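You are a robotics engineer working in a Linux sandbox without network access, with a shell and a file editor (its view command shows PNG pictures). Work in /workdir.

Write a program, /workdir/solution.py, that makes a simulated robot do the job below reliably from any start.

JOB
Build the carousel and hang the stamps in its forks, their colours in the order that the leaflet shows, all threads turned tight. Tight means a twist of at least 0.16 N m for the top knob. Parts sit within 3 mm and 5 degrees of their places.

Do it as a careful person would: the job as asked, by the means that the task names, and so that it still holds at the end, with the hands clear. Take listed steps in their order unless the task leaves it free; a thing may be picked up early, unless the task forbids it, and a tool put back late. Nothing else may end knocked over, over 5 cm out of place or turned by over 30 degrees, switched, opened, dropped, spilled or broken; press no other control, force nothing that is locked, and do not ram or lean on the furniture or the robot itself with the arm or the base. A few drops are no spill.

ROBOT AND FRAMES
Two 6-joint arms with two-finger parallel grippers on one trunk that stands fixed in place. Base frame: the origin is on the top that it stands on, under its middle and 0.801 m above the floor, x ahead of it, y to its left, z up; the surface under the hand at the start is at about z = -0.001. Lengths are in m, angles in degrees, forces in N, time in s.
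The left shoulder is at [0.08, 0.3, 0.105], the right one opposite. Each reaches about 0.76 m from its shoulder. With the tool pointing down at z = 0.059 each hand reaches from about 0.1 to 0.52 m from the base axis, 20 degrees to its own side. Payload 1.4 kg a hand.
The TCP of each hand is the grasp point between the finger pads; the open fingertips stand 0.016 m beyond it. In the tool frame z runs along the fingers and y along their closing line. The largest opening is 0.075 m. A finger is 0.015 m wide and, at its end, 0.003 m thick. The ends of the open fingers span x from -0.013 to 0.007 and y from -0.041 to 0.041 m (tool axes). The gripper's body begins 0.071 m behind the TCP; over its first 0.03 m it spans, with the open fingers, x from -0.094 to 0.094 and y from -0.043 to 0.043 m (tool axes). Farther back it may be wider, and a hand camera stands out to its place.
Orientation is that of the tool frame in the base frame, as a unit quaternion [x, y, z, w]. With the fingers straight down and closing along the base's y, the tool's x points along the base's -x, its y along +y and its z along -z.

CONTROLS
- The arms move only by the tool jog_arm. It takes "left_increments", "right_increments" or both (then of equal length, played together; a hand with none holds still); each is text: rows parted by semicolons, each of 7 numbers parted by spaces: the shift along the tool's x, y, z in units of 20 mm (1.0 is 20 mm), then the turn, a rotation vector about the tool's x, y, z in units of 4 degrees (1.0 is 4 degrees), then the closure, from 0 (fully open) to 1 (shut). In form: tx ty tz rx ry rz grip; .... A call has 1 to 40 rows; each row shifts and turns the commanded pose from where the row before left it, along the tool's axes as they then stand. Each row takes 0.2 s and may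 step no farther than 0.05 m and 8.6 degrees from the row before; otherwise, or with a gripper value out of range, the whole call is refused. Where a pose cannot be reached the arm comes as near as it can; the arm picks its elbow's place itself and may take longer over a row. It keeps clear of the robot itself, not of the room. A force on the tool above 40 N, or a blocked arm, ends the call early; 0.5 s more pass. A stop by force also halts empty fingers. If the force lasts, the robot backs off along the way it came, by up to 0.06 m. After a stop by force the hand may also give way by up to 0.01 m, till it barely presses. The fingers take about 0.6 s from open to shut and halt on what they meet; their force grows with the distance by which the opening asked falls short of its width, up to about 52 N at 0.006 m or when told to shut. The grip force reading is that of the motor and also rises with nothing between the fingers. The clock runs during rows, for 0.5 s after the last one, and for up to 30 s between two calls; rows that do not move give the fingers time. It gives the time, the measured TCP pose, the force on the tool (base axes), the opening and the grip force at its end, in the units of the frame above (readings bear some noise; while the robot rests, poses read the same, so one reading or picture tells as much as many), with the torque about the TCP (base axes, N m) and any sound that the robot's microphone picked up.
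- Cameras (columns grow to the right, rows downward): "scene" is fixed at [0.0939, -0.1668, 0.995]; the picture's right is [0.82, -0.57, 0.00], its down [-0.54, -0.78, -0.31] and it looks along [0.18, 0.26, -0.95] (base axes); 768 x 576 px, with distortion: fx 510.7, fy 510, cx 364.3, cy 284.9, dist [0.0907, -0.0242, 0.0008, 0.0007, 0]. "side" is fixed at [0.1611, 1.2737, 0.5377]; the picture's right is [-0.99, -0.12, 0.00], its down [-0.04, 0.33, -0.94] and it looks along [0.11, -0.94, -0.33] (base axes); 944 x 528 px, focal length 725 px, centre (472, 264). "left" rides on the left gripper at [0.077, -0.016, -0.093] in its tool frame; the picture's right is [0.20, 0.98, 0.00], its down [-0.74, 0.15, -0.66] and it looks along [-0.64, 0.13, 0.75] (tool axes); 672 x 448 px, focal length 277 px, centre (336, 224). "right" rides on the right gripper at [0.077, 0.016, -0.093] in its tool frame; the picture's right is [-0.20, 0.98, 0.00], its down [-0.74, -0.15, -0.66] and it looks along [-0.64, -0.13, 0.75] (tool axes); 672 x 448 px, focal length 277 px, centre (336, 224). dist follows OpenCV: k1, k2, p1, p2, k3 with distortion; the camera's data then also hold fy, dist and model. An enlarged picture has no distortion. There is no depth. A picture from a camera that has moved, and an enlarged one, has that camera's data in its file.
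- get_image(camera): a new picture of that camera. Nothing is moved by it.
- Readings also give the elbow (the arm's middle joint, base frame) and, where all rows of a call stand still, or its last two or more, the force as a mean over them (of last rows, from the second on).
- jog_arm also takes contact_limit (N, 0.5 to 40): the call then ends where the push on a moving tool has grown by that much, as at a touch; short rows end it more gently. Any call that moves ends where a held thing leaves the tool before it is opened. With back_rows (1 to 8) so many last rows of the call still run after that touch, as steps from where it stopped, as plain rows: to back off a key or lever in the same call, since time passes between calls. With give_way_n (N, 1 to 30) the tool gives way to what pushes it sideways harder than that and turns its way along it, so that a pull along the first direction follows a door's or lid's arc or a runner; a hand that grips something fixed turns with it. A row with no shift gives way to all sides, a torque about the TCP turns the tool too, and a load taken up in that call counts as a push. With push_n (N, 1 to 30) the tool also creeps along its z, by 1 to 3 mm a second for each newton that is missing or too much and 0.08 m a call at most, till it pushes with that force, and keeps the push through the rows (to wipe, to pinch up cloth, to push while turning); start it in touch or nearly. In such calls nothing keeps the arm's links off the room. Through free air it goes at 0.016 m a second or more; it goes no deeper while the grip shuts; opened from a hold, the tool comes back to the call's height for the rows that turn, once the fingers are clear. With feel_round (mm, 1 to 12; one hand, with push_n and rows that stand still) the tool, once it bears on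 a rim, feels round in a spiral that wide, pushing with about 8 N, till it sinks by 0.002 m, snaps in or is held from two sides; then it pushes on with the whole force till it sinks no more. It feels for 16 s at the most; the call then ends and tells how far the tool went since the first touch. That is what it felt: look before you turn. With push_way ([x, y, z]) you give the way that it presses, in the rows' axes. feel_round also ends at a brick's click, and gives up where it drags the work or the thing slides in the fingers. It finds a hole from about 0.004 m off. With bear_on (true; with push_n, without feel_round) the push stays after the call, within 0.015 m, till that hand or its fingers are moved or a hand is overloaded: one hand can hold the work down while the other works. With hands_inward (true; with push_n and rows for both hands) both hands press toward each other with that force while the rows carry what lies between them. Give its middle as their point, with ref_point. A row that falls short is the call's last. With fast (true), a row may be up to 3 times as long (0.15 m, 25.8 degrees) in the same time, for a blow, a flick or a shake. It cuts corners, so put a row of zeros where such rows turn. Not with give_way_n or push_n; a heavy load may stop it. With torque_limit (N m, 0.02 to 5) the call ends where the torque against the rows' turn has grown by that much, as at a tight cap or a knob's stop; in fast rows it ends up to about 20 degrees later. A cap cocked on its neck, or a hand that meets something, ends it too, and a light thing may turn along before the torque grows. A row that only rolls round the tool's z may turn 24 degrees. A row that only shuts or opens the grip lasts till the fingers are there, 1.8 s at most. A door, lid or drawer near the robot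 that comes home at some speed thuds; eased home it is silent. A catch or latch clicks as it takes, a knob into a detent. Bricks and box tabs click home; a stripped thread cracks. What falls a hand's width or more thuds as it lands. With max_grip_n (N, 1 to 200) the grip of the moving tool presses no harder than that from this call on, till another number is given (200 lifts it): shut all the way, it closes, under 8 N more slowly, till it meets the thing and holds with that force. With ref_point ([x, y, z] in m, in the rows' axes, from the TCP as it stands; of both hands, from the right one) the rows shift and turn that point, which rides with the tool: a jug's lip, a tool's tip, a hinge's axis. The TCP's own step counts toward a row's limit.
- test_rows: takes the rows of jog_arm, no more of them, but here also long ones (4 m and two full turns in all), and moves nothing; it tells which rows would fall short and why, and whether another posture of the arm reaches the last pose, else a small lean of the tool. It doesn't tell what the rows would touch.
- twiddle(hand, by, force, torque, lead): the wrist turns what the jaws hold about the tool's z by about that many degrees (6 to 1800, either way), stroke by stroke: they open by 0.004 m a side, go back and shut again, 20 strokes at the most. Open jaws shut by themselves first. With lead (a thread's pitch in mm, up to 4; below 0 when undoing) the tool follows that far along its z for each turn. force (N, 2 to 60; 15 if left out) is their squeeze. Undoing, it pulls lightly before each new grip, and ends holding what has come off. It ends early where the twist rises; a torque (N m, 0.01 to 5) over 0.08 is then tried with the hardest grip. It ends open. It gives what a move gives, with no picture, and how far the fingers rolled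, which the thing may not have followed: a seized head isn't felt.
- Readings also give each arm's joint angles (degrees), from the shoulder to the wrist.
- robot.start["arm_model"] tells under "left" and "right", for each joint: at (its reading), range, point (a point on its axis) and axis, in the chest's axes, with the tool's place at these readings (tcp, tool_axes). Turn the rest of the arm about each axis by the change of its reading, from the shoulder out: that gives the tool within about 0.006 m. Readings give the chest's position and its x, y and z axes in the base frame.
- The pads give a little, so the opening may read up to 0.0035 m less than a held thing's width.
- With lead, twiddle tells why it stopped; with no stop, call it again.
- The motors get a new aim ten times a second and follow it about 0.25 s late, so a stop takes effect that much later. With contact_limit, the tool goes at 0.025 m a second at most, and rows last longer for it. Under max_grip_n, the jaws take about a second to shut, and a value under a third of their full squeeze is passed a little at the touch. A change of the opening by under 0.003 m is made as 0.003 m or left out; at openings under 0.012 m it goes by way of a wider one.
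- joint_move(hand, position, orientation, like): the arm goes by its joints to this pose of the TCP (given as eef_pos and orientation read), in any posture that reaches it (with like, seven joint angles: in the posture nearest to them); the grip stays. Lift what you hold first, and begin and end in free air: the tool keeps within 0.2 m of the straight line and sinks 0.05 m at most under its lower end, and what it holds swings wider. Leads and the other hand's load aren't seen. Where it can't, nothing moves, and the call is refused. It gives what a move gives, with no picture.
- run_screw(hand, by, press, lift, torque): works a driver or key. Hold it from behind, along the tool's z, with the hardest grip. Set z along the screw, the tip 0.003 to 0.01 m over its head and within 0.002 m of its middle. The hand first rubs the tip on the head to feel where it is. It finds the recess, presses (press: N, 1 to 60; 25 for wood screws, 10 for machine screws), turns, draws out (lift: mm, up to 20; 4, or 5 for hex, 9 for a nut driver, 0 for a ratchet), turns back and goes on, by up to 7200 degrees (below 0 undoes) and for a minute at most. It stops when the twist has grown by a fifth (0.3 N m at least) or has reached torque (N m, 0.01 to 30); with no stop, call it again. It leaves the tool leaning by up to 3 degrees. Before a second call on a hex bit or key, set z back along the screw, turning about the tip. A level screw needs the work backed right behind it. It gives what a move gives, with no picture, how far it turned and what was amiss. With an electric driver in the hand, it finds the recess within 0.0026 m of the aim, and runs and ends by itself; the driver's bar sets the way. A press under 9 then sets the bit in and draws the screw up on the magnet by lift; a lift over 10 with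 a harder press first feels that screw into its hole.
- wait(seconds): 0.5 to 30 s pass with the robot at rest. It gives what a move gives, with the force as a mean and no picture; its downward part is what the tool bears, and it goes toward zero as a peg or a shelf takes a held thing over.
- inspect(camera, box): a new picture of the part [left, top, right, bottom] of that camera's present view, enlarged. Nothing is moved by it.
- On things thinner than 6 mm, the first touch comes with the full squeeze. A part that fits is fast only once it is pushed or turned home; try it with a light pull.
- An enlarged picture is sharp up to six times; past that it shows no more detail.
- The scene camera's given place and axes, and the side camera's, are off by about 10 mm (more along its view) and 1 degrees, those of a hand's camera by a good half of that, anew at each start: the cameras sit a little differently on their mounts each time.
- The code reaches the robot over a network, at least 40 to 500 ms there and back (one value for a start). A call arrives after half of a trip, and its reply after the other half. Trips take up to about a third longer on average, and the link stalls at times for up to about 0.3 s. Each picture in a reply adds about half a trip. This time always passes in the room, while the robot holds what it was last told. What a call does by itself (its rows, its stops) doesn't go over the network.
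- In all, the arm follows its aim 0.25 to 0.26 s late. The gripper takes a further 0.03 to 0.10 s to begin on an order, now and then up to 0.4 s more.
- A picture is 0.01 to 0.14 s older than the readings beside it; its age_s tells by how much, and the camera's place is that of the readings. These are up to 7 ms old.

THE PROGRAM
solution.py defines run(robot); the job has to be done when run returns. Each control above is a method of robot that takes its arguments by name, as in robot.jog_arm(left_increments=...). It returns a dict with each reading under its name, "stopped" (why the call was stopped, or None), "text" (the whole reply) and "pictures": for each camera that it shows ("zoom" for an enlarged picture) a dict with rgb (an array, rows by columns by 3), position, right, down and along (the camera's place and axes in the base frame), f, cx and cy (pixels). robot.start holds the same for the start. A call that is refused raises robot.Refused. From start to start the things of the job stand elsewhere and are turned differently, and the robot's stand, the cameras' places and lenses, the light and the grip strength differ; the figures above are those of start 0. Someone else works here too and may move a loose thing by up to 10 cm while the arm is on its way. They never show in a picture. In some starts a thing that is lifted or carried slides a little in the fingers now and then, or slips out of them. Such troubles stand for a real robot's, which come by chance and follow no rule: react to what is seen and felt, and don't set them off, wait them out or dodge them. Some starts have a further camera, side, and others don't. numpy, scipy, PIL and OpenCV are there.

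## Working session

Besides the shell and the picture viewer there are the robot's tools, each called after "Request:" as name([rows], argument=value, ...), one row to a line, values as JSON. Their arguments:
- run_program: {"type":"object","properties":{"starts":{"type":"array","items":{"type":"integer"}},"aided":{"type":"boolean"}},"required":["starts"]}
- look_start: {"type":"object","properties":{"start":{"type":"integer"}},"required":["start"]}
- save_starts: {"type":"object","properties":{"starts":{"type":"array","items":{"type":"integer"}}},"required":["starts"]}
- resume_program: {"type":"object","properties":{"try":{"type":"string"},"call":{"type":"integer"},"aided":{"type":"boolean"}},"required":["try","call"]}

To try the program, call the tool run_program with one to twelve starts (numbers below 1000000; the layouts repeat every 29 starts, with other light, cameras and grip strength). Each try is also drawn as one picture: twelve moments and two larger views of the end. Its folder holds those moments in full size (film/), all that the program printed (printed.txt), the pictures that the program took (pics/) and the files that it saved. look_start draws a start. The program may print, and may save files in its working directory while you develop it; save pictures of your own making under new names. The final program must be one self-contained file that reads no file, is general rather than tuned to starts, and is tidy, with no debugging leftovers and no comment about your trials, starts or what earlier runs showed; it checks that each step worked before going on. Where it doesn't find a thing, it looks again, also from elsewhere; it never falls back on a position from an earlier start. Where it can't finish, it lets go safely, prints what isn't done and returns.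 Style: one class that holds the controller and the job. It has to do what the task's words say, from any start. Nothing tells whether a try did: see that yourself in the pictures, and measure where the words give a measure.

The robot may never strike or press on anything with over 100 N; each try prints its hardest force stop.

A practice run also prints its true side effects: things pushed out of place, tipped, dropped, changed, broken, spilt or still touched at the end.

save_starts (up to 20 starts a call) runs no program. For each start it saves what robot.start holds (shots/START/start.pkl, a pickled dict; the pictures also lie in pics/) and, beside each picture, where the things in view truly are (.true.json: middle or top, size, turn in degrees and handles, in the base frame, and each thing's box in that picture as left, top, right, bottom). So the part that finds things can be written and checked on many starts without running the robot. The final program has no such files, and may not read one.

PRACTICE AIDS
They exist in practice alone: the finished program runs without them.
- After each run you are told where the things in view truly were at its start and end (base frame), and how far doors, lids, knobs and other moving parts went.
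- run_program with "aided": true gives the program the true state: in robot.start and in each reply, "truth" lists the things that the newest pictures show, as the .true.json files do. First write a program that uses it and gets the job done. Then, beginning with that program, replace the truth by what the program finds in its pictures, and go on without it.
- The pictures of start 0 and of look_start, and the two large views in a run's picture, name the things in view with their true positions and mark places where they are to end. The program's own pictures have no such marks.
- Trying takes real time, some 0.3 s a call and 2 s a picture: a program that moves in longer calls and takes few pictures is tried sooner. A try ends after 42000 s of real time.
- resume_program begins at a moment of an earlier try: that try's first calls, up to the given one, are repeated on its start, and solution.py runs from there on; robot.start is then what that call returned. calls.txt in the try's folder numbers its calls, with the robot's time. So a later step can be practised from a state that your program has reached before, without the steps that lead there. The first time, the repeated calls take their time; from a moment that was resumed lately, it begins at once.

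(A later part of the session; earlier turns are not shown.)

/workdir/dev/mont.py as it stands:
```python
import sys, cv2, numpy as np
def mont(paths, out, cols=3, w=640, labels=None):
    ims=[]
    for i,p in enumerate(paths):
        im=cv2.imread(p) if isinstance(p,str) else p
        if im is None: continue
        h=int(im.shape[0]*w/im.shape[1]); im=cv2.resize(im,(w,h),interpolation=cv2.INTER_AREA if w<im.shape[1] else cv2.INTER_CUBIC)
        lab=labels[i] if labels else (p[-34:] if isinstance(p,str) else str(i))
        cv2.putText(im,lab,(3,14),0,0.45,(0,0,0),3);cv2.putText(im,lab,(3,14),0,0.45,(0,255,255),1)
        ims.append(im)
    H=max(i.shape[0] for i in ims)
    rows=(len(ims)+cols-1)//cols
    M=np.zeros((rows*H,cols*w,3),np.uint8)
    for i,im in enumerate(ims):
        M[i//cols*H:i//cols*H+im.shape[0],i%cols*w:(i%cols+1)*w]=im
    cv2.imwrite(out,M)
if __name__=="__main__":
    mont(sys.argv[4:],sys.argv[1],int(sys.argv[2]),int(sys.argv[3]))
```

View /workdir/start0/pics/000_scene.png

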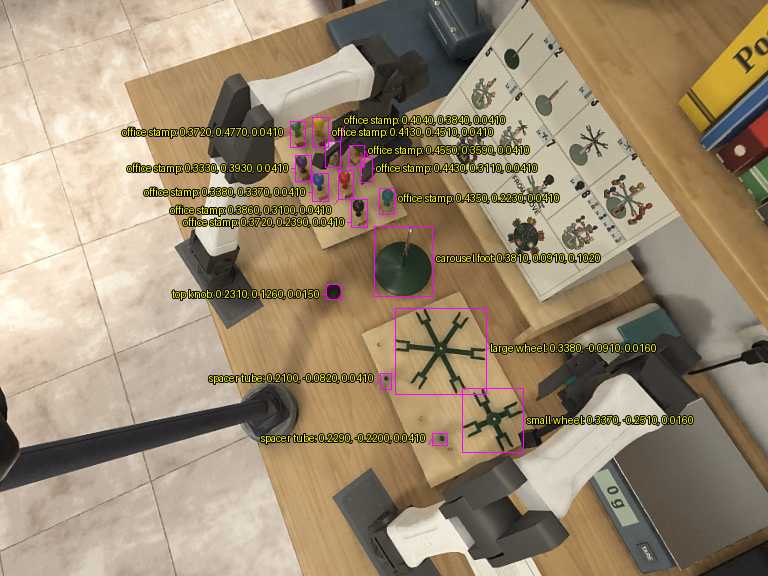

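```bash
cd /workdir && dev/L 017 | grep -v stroke | sed -n '1,260p' | cut -c1-150
```

```text
runs/017_start0
[115 t160 c3] PICK tube left cost 3.4 pick -60/57 place -38/57 [206. -74. 64.] [373. 100. 23.] 0
[118 t175 c3] see tube [0.8] [0.7 -3.3 2.9 -0.4 0.3 0.4]
[120 t178 c4] see tube [0.77] [-0.8 -0.3 -0.5 0. -0.1 0.1]
[126 t185 c4] see tube [0.71] [1.3 -0.2 0.2 -0.1 -1.1 0.]
[131 t196 c4] rod [-2.3 0.2 223.4] lean 1.0 [0.82, 0.67, 0.79, 0.67]
[134 t198 c5] rod [-0.2 0. 211.5] lean 0.5 [0.84, 0.75, 0.77, 0.71]
[137 t201 c5] rod [0. -0.5 198.2] lean 0.3 [0.74, 0.84, 0.68, 0.81]
[142 t212 c5] rod [-0.5 -0.2 19.8] lean 0.1 [0.64, 0.71, 0.64, 0.88]
[143 t214 c6] PICK large wheel left cost 3.7 pick -60/42 place -23/42 [333. -79. 25.] [375. 99. 122.] 0
[146 t223 c6] see large wheel [0.78] [0.2 -3.7 3.7 -0.5 0.1 -0.1]
[148 t226 c6] see large wheel [0.82] [0.4 0.4 -0.5 -0. 0. 0.1]
[154 t233 c7] see large wheel [0.73] [0.5 -0.3 0.7 -0.1 -0.1 -0.1]
[160 t245 c7] rod [-1. 0.6 223.4] lean 0.9 [0.74, 0.81, 0.71, 0.64]
[166 t250 c8] rod [-1.1 0.7 211.9] lean 0.1 [0.78, 0.86, 0.74, 0.68]
[172 t255 c8] rod [1.2 -0.8 212.1] lean 0.1 [0.78, 0.89, 0.73, 0.69]
[176 t258 c9] rod [-0.6 0.4 211.4] lean 0.1 [0.78, 0.89, 0.73, 0.69]
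[179 t261 c9] rod [-0.4 0.9 199.5] lean 0.2 [0.76, 0.9, 0.74, 0.84]
[180 t265 c9] STOPPED stopped in row 9 (left hand): the force on the tool changed by as much as was asked; the commanded pose now li
[185 t273 c10] rod [0.4 0.3 89.1] lean 0.4 [0.74, 0.72, 0.5, 0.76, 0.74, 0.73]
[186 t275 c12] PICK black stamp left cost 1.3 pick 0/28 place -52/28 [357. 249. 68.] [338. 159. 45.] 0
[189 t284 c12] see black stamp [0.78] [0.5 -1.4 3.5 -0.1 -0.3 0.1]
[193 t288 c12] see black stamp [0.78] [1.2 -0.5 0.4 -0.1 0.1 -0.3]
[198 t294 c12] see black stamp [0.77] [1.3 0.4 -0.2 -0.5 0.4 0.2]
[201 t298 c12] fork [34.7 -20.8 9.9] [0.4 -0.1 -11.6] [0.72, 0.76]
[205 t303 c13] fork [25.1 1.6 9.] [0.5 -0. -1.] [0.72, 0.72]
[208 t307 c13] fork [2.9 -1. 8.9] [0.1 -0.7 0.2] [0.71, 0.66]
[213 t313 c14] fork [0.3 0.5 -1.] [0.4 0.1 0.2] [0.71, 0.7]
[214 t315 c15] PICK red stamp left cost 1.6 pick -20/28 place -0/28 [369. 321. 69.] [305. 83. 43.] 0
[216 t318 c15] see red stamp [0.7] [0.8 -2.5 2.7 -0.2 -0.2 0.1]
[218 t320 c15] see red stamp [0.77] [1.5 -0.2 -0.2 0. 0.2 -0.3]
[222 t326 c15] see red stamp [0.79] [0.4 0.6 0.1 -0.3 0.3 -0.]
[225 t333 c16] fork [35.1 -2. 11.9] [-0.6 -0.1 0.1] [0.77, 0.66]
[227 t334 c16] fork [24.8 0. 9.3] [-0.3 -0.2 0.4] [0.74, 0.69]
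[230 t338 c16] fork [1. 0.7 9.4] [-0.1 -0.1 0.1] [0.75, 0.71]
[236 t346 c17] fork [-1.3 -0.2 -0.2] [-0.1 -0.4 0.2] [0.66, 0.58]
[237 t348 c18] PICK orange stamp left cost 2.2 pick 10/28 place -25/28 [436. 371. 69.] [351. 28. 44.] 0
[239 t352 c18] see orange stamp [0.69] [0.5 -2. 4.1 -0.1 -0.3 1.1]
[241 t355 c18] see orange stamp [0.67] [-0.1 -0.7 0.6 0.2 -0.7 -0.4]
[246 t361 c18] see orange stamp [0.7] [0.5 0.7 0.4 1.1 -0.2 0.5]
[249 t369 c21] fork [34.1 1.7 7.3] [-5.1 -0.3 0.8] [0.7, 0.72]
[254 t374 c21] fork [26. 0.9 8.8] [-2.6 -0.7 -0.2] [0.72, 0.76]
[257 t378 c22] fork [-0. -1.9 11.3] [-0. 0. 1.] [0.72, 0.75]
[265 t387 c22] fork [-0.8 2.8 -1.8] [-1.8 -0.1 -1.3] [0.64, 0.73]
[266 t389 c22] PICK orange stamp right cost 2.3 pick 60/28 place 61/27 [352. 24. 107.] [351. 27. 43.] 0
[269 t400 c22] see orange stamp [0.75] [-2.8 4. 2.7 0.3 -1.7 1.2]
[271 t401 c23] see orange stamp [0.8] [-0.2 1.5 0.1 0.4 -0.2 -0.]
[278 t408 c23] see orange stamp [0.78] [-0.3 -0.9 -0.5 0.4 0.5 0.9]
[280 t409 c23] fork [-0.3 -0.3 1.8] [-0.5 2.1 0.5] [0.78, 0.7]
[287 t417 c24] fork [-1.5 0.1 0.3] [-0.6 -0.7 0.7] [0.7, 0.73]
[288 t419 c24] PICK blue stamp left cost 2.9 pick 10/28 place -89/28 [320. 347. 67.] [400. 166. 45.] 0
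[291 t428 c24] see blue stamp [0.71] [0.8 -2. 3.4 -0.1 0. 0.2]
[293 t431 c25] see blue stamp [0.73] [0.5 -0.3 1.1 0.1 0.1 0.1]
[300 t438 c25] see blue stamp [0.7] [0.5 0. 0.4 -0.3 0.2 -0.1]
[303 t445 c26] fork [39.3 -1.2 8.4] [1.7 1.7 0.8] [0.75, 0.72]
[306 t448 c26] fork [25.8 -0.7 9.] [3. 0.4 0.] [0.72, 0.68]
[310 t454 c27] fork [1.5 -0.3 10.] [2.3 1. -1.3] [0.73, 0.67]
[316 t461 c27] fork [-1.5 0.2 -0.5] [0.5 0.1 -0.1] [0.71, 0.68]
[317 t463 c28] PICK black stamp left cost 6.4 pick -50/28 place -20/26 [325. 153. 107.] [307. 120. 44.] 30
[319 t466 c28] see black stamp [0.74] [-1. -0.3 0.6 0.2 -0.3 0.3]
[321 t468 c28] see black stamp [0.76] [-0.3 -0.2 0.3 -0.2 0. -0.2]
[326 t473 c29] see black stamp [0.76] [0.3 0.3 -0.3 0. -0.8 1.]
[328 t476 c29] fork [1.7 1.8 3.] [-1.4 1.9 3.9] [0.75, 0.6]
[336 t485 c29] fork [-2.1 0.9 -0.] [0.3 -1. -0.3] [0.65, 0.63]
[337 t487 c30] PICK green stamp left cost 4.2 pick 80/28 place -49/28 [353. 484. 69.] [432. 139. 43.] 0
[339 t492 c30] see green stamp [0.73] [-0.8 -0.1 3. 0.4 0.3 0.7]
[341 t494 c30] see green stamp [0.77] [0.2 0.7 0.4 -0.1 0.1 -0.1]
[346 t500 c30] see green stamp [0.74] [-0.7 1.3 -0.4 -0.8 -1. -0.1]
[349 t507 c31] fork [37.1 -2.6 5.6] [1.9 2.7 -0.5] [0.66, 0.77]
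[354 t512 c31] fork [24.9 3.3 9.3] [-0.2 1.6 -0.3] [0.68, 0.78]
[358 t517 c32] fork [1.3 -0.3 7.4] [3.2 2. -0.2] [0.69, 0.77]
[364 t524 c32] fork [-0.6 -3.4 -1.2] [1.6 2.1 -1.8] [0.68, 0.6]
[365 t525 c32] PICK green stamp left cost 5.7 pick -50/28 place -48/28 [430. 142. 111.] [431. 142. 43.] 0
[367 t527 c33] see green stamp [0.7] [0.1 -0.3 -0.8 -0.1 -0.1 0.2]
[369 t528 c33] see green stamp [0.7] [-0.1 0. 0.3 -0.2 -0.3 -0.1]
[374 t533 c33] see green stamp [0.72] [-0.2 -0.4 0.1 -1.2 -1. -0.6]
[376 t534 c33] fork [2.1 -0.1 3.1] [-0.1 2.1 1.5] [0.66, 0.73]
[384 t543 c34] fork [-0.3 -0.6 0.2] [1.1 1. 0.5] [0.69, 0.7]
[385 t545 c35] PICK blue stamp left cost 7.7 pick -80/28 place -20/27 [368. 169. 108.] [310. 124. 43.] 60
[387 t547 c35] see blue stamp [0.68] [0.7 1.2 0.9 -0.1 0.3 -1.2]
[389 t549 c35] see blue stamp [0.68] [0.3 0.2 0.2 -0. 0.1 -0.1]
[394 t554 c35] see blue stamp [0.66] [0.1 -0.6 0.7 -0.4 -0.1 -0.5]
[396 t559 c35] fork [-2.2 0.9 1.9] [0.2 -1.2 0.9] [0.66, 0.67]
[403 t567 c36] fork [1.1 0.7 0.4] [0.3 -0.7 -0.1] [0.67, 0.65]
[404 t569 c36] PICK yellow stamp left cost 3.1 pick 80/28 place -58/28 [395. 459. 68.] [435. 133. 43.] 0
[406 t573 c36] see yellow stamp [0.68] [-0.7 -1.6 3.8 0.2 0.2 0.3]
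[408 t575 c36] see yellow stamp [0.72] [0.7 0.2 0.6 -0. 0.3 -0.9]
[412 t580 c36] see yellow stamp [0.75] [-0.7 1. 1.4 0.9 0.2 0.8]
[415 t588 c37] fork [35. -1.3 7.1] [2.3 0.2 0.6] [0.6, 0.78]
[419 t591 c37] fork [23.4 3.1 9.4] [-3.5 -0.5 0.8] [0.59, 0.77]
[425 t598 c38] fork [2.6 1.5 8.1] [1.7 0.4 -1.3] [0.6, 0.77]
[432 t607 c38] fork [0.2 -1.4 0.5] [0.5 0. 1.3] [0.63, 0.73]
[433 t609 c38] PICK tube left cost 0.6 pick -70/57 place -28/57 [229. -212. 64.] [375. 95. 108.] 0
[435 t614 c39] see tube [0.63] [0.4 -2.8 4.2 -0.1 0.3 0.]
[437 t617 c39] see tube [0.62] [0.1 -0.8 0. -0.2 -0. 0.]
[442 t623 c39] see tube [0.7] [0.1 0.3 -0.2 -0.1 -0.4 0.]
[447 t633 c39] rod [4.8 -5.1 223.9] lean 0.3 [0.81, 0.65, 0.82, 0.68]
[453 t639 c40] rod [-0.9 0.7 211.2] lean 0.2 [0.85, 0.8, 0.79, 0.73]
[457 t641 c40] rod [-0.1 -0. 212.6] lean 0.5 [0.87, 0.77, 0.81, 0.73]
[460 t644 c40] rod [-0.1 -0. 198.4] lean 0.3 [0.86, 0.84, 0.82, 0.83]
[465 t654 c41] rod [-1. 0.1 108.] lean 0.5 [0.68, 0.6, 0.79, 0.61]
[466 t656 c41] PICK small wheel right cost 1.5 pick 20/42 place 41/42 [335. -244. 24.] [375. 95. 176.] 0
[469 t663 c41] see small wheel [0.75] [1. 0.8 2.6 -0.1 -0.2 0.2]
[471 t666 c41] see small wheel [0.76] [1.1 0. -0. 0. 0. -0.1]
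[478 t674 c41] see small wheel [0.61] [2.5 -0.1 0.9 -0.3 -0.2 2.7]
[483 t686 c42] rod [-0.6 -1.8 223.7] lean 1.2 [0.75, 0.7, 0.64, 0.68, 0.5, 0.65]
[489 t692 c43] rod [0.7 0.4 214.7] lean 0.6 [0.75, 0.76, 0.66, 0.64, 0.5, 0.67]
[492 t694 c43] rod [0.5 -0.5 210.8] lean 0.1 [0.75, 0.69, 0.71, 0.63, 0.49, 0.67]
[495 t697 c44] rod [-0.4 -0.4 197.1] lean 0.3 [0.76, 0.58, 0.73, 0.66, 0.48, 0.58]
[500 t703 c45] rod [0.1 0.1 176.6] lean 0.2 [0.71, 0.6, 0.93, 0.72, 0.52, 0.71]
[501 t706 c45] PICK knob left cost 1.2 pick -20/40 place -28/40 [220. 133. 21.] [374. 97. 203.] 0
[504 t714 c45] see knob [0.83] [1.1 -2.2 2.5 0. 0.3 0.2]
[506 t716 c45] see knob [0.79] [-0.4 -0.3 0.7 -0.2 -0.1 0.2]
[512 t723 c45] see knob [0.71] [2.9 -0.5 -0.5 -0.6 2.6 -0.]
[518 t735 c46] rod [-1.1 1. 230.5] lean 2.7 [0.75, 0.73, 0.73, 0.86, 0.59, 0.75]
[522 t739 c47] rod [-0.5 0.4 211.5] lean 0.4 [0.79, 0.65, 0.73, 0.84, 0.52, 0.71]
[525 t743 c48] rod [-0.1 0.1 202.] lean 0.2 [0.78, 0.47, 0.73, 0.81, 0.35, 0.74]
[530 t749 c49] rod [-0.3 0.2 201.5] lean 0.1 [0.72, 0.44, 0.73, 0.79, 0.37, 0.75]
[702 t1048 c59] PICK white stamp left cost 1.6 pick 20/38 place -1/38 [383. 394. 68.] [334. 88. 129.] 0
[704 t1053 c59] see white stamp [0.75] [-0.3 -1.6 4.5 0.6 -0.8 -0.3]
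[706 t1056 c59] see white stamp [0.74] [-0. 0.7 0.2 0.3 -0.3 -0.]
[711 t1062 c59] see white stamp [0.71] [1.2 0.5 0.4 -0.6 -0.3 0.]
[714 t1068 c60] fork [35.6 15. 10.1] [0. -0.5 7.1] [0.8, 0.61]
[718 t1072 c61] fork [23.9 -0.1 7.8] [-0.3 -1.4 0.5] [0.77, 0.66]
[721 t1077 c61] fork [2. -0.6 9.8] [0.1 -0.3 -0.1] [0.76, 0.7]
[726 t1083 c61] fork [2.2 -0.3 1.5] [-0.1 0.4 1.] [0.74, 0.7]
[727 t1085 c61] PICK white stamp left cost 2.1 pick 0/38 place -1/37 [330. 99. 195.] [337. 99. 128.] 0
[729 t1086 c62] see white stamp [0.75] [-0.5 -0.2 -0.1 -0. -0.5 -0.9]
[731 t1088 c62] see white stamp [0.75] [-0.1 0.2 0.4 -0. -0.2 1.1]
[736 t1092 c62] see white stamp [0.77] [0.8 0.6 -0.5 -0.3 -0.3 -0.6]
[738 t1094 c62] fork [-0.9 -0.2 3.] [0.4 0.2 0.1] [0.76, 0.63]
[743 t1100 c63] fork [1. -0.5 1.1] [0.2 0.8 -0.3] [0.76, 0.7]
[744 t1102 c63] PICK pink stamp left cost 2.2 pick -20/38 place -70/38 [424. 324. 70.] [373. 142. 129.] 0
[746 t1106 c63] see pink stamp [0.69] [0.9 -0.9 2.3 -0.3 -0.5 -0.2]
[748 t1108 c63] see pink stamp [0.7] [2.3 0.7 -1.4 -0.3 0.4 0.]
[752 t1114 c63] see pink stamp [0.76] [0.2 -0.1 1.5 -1.6 0.7 -0.3]
[755 t1118 c64] fork [36.4 -0.2 8.8] [0. 0.1 1.] [0.71, 0.63]
[760 t1123 c64] fork [24.9 1. 8.4] [0.6 0.1 0.] [0.67, 0.54]
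[763 t1127 c65] fork [1.7 0.3 8.6] [-0.1 -0. -0.2] [0.69, 0.57]
[768 t1133 c65] fork [1.8 -0.3 0.5] [-0.4 0.7 -3.2] [0.7, 0.59]
[769 t1135 c66] PICK purple stamp left cost 3.9 pick -10/38 place -82/38 [312. 403. 69.] [383. 61. 129.] 0
[771 t1138 c66] see purple stamp [0.76] [1.3 -0.9 2.8 -0.3 -0.4 -0.8]
[773 t1141 c66] see purple stamp [0.77] [1.5 -0.5 -0.4 -0. 0.3 -0.3]
[777 t1146 c66] see purple stamp [0.74] [-0.3 0.2 0.4 0.6 -0.3 0.]
[780 t1159 c70] fork [31.9 0.5 8.] [-0.5 0.1 0.9] [0.68, 0.75]
[785 t1164 c71] fork [24.5 0.3 7.6] [0.6 8.3 2.1] [0.57, 0.72]
[788 t1168 c71] fork unseen [0.0, 0.72]
Looking again: the purple stamp is not seen at the small wheel.
[804 t1183 c73] find teal stamp True (array([424.62, 235.87, 34.79]), 0)
[808 t1205 c78] fork unseen [0.0, 0.72]
Looking again: the purple stamp is not seen at the small wheel.
[822 t1217 c79] find teal stamp True (array([424.57, 235.78, 34.99]), 0)
[826 t1238 c84] fork [28.4 1. 8.8] [-1.9 -4.5 1.3] [0.7, 0.74]
[829 t1241 c84] fork [27.1 -1.1 8.9] [1.9 6.4 -1.3] [0.59, 0.72]
[834 t1247 c85] fork [3.5 0.3 10.4] [-0.9 -0.6 0.8] [0.59, 0.66]
[842 t1257 c85] fork [0.4 -0.2 1.3] [-0.4 0.1 1.8] [0.7, 0.62]
[843 t1259 c86] PICK teal stamp left cost 6.5 pick 0/38 place -82/38 [420. 236. 67.] [418. 106. 129.] 0
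[846 t1264 c86] see teal stamp [0.74] [1.3 -1.1 3.7 -0.3 0.2 -0.3]
[849 t1268 c86] see teal stamp [0.74] [1.5 -1.6 0.4 -0.2 0.4 -0.2]
[854 t1274 c86] see teal stamp [0.74] [-0.8 0.2 1. 0. -0.7 0.1]
[855 t1275 c86] PICK white stamp right cost 7.1 pick 20/38 place 50/37 [331. 97. 196.] [344. 78. 129.] 30
[858 t1286 c86] see white stamp [0.71] [-1.8 2.1 0.7 1.2 -0.4 -8.5]
[861 t1288 c87] see white stamp [0.73] [-1.3 1.7 1. 0.3 -0.2 -0.3]
[866 t1293 c87] see white stamp [0.69] [2.4 0.2 -0.4 -0.5 -0.3 0.3]
[868 t1296 c87] fork [2.7 1.9 4.3] [-0.2 1.7 -0.3] [0.71, 0.55]
[876 t1306 c88] fork [0.2 0.9 0.9] [-0.1 0.5 -0.2] [0.74, 0.57]
[877 t1308 c88] PICK purple stamp right cost 10.2 pick 90/48 place 28/48 [395. 61. 196.] [355. 68. 130.] -60
[879 t1311 c88] see purple stamp [0.71] [0.7 0.8 -2.4 0.1 -0.2 -0.3]
[882 t1313 c89] see purple stamp [0.76] [0.6 -0.8 1. -0.1 -0.3 -0.2]
[888 t1319 c89] see purple stamp [0.75] [0.4 1.2 0.7 -0.1 0.2 2.8]
[890 t1324 c89] fork [-0. -0.3 7.8] [0.6 0.6 -2.4] [0.65, 0.64]
[896 t1332 c90] fork [1.2 -1.4 0.5] [-0.1 -0.4 2.9] [0.66, 0.5]
[897 t1334 c90] PICK purple stamp right cost 9.4 pick 80/38 place 17/38 [354. 63. 197.] [336. 104. 131.] -60
[899 t1336 c90] see purple stamp [0.67] [-0.3 -0.5 -1.6 -0.1 -0.1 -0.2]
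[901 t1338 c90] see purple stamp [0.68] [-0.2 0. 1.3 -0.1 -0. 0.5]
[907 t1344 c91] see purple stamp [0.68] [-0.3 -0.4 0.7 1.5 -0. 1.1]
[909 t1349 c91] fork [-0.4 -0.8 5.5] [-0.4 1.2 6.1] [0.61, 0.68]
Looking again: the right arm cannot reach.
[929 t1368 c93] find purple stamp False False
[943 t1378 c94] find purple stamp False False
[944 t1384 c94] PICK white stamp right cost 21.3 pick 90/48 place 60/48 [376. 138. 196.] [398. 137. 130.] -30
[947 t1394 c96] see white stamp [0.91] [0.7 1.5 -0.8 0.2 0.1 -1.5]
[949 t1396 c96] see white stamp [0.0] [0. 0. 0. 0. 0. 0.]
Looking again: the white stamp is not where it was.
[965 t1408 c98] find white stamp False False
[966 t1408 c99] find purple stamp False False
[982 t1419 c101] find white stamp False False
[983 t1419 c101] find purple stamp False False
Looking again: the small wheel cannot be turned.
[999 t1433 c104] find white stamp False False
[1000 t1433 c104] find purple stamp False False
[1014 t1444 c106] find white stamp False False
[1015 t1444 c106] find purple stamp False False
Looking again: the small wheel cannot be turned.
[1031 t1456 c108] find white stamp False False
[1032 t1456 c109] find purple stamp False False
[1047 t1468 c111] find white stamp False False
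[1048 t1468 c111] find purple stamp False False
Looking again: the small wheel cannot be turned.
[1064 t1481 c113] find white stamp False False
[1065 t1481 c114] find purple stamp False False
[1080 t1492 c116] find white stamp False False
[1081 t1492 c117] find purple stamp False False
Looking again: the small wheel cannot be turned.
[1097 t1505 c119] find white stamp False False
[1098 t1505 c119] find purple stamp False False
[1114 t1516 c122] find white stamp False False
[1115 t1516 c122] find purple stamp False False
Looking again: the small wheel cannot be turned.
[1131 t1530 c125] find white stamp False False
[1132 t1530 c125] find purple stamp False False
[1146 t1542 c128] find white stamp False False
[1147 t1542 c128] find purple stamp False False
Looking again: the small wheel cannot be turned.
[1163 t1555 c130] find white stamp False False
[1164 t1555 c131] find purple stamp False False
[1180 t1566 c133] find white stamp False False
[1181 t1566 c134] find purple stamp False False
Looking again: the small wheel cannot be turned.
[1197 t1580 c136] find white stamp False False
[1198 t1580 c136] find purple stamp False False
[1214 t1591 c139] find white stamp False False
[1215 t1591 c139] find purple stamp False False
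Looking again: the small wheel cannot be turned.
[1231 t1605 c141] find white stamp False False
[1232 t1605 c142] find purple stamp False False
[1248 t1616 c144] find white stamp False False
[1249 t1616 c144] find purple stamp False False
Looking again: the small wheel cannot be turned.
[1265 t1629 c146] find white stamp False False
[1266 t1629 c147] find purple stamp False False
[1282 t1640 c149] find white stamp False False
[1283 t1640 c150] find purple stamp False False
Looking again: the small wheel cannot be turned.
[1299 t1654 c152] find white stamp False False
[1300 t1654 c153] find purple stamp False False
[1314 t1665 c155] find white stamp False False
[1315 t1665 c155] find purple stamp False False
Looking again: the small wheel cannot be turned.
[1331 t1678 c158] find white stamp False False
[1332 t1678 c158] find purple stamp False False
[1347 t1689 c160] find white stamp False False
[1348 t1689 c161] find purple stamp False False
Looking again: the small wheel cannot be turned.
[1364 t1703 c163] find white stamp False False
[1365 t1703 c164] find purple stamp False False
[1379 t1714 c166] find white stamp False False
[1380 t1714 c166] find purple stamp False False
Looking again: the small wheel cannot be turned.
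[1381 t1721 c167] LEFT ['small stamp', 'small stamp', 'small stamp'] True
```

```bash
cd /workdir && ls runs/017_start0 | head -80 | tr '\n' ' '; cat runs/017_start0/marks.txt | tr '\n' ';'; ls runs/017_start0/film
```

```text
calls.txt film film.png joints.txt log.txt mark_0115.pkl mark_0127.pkl mark_0143.pkl mark_0155.pkl mark_0186.pkl mark_0199.pkl mark_0214.pkl mark_0223.pkl mark_0237.pkl mark_0247.pkl mark_0266.pkl mark_0288.pkl mark_0301.pkl mark_0317.pkl mark_0337.pkl mark_0347.pkl mark_0365.pkl mark_0385.pkl mark_0404.pkl mark_0413.pkl mark_0433.pkl mark_0443.pkl mark_0466.pkl mark_0479.pkl mark_0501.pkl mark_0513.pkl mark_0531.pkl mark_0702.pkl mark_0712.pkl mark_0727.pkl mark_0744.pkl mark_0753.pkl mark_0769.pkl mark_0778.pkl mark_0805.pkl mark_0823.pkl mark_0843.pkl mark_0855.pkl mark_0877.pkl mark_0897.pkl mark_0944.pkl mark_0984.pkl mark_1016.pkl mark_1049.pkl mark_1082.pkl mark_1116.pkl mark_1148.pkl mark_1182.pkl mark_1216.pkl mark_1250.pkl mark_1284.pkl mark_1316.pkl mark_1349.pkl mark_1381.pkl marks.txt match.txt ov pics printed.txt replies.txt solution.py views 115 0115;127 0127;143 0143;155 0155;186 0186;199 0199;214 0214;223 0223;237 0237;247 0247;266 0266;288 0288;301 0301;317 0317;337 0337;347 0347;365 0365;385 0385;404 0404;413 0413;433 0433;443 0443;466 0466;479 0479;501 0501;513 0513;531 0531;702 0702;712 0712;727 0727;744 0744;753 0753;769 0769;778 0778;805 0805;823 0823;843 0843;855 0855;877 0877;897 0897;944 0944;984 0984;1016 1016;1049 1049;1082 1082;1116 1116;1148 1148;1182 1182;1216 1216;1250 1250;1284 1284;1316 1316;1349 1349;1381 1381;00_158s.png
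01_196s.png
02_248s.png
03_307s.png
04_381s.png
05_473s.png
06_621s.png
07_764s.png
08_942s.png
09_1161s.png
10_1428s.png
11_1721s.png
```

```bash
cd /workdir && ls runs/017_start0/ov | grep -E '^0(230|236|257|265|358|364|721|726|763|768|785|834|842)' ; python3 dev/mont.py dev/m1.png 3 560 runs/017_start0/ov/0230* runs/017_start0/ov/0236* runs/017_start0/ov/0257* runs/017_start0/ov/0358* runs/017_start0/ov/0721* runs/017_start0/ov/0726* runs/017_start0/ov/0763* runs/017_start0/ov/0785* runs/017_start0/ov/0842*
```

```text
0230_left_red_stamp.jpg
0236_left_red_stamp.jpg
0257_left_orange_stamp.jpg
0265_left_orange_stamp.jpg
0358_left_green_stamp.jpg
0364_left_green_stamp.jpg
0721_left_white_stamp.jpg
0726_left_white_stamp.jpg
0763_left_pink_stamp.jpg
0768_left_pink_stamp.jpg
0785_left_purple_stamp.jpg
0834_left_purple_stamp.jpg
0842_left_purple_stamp.jpg
```

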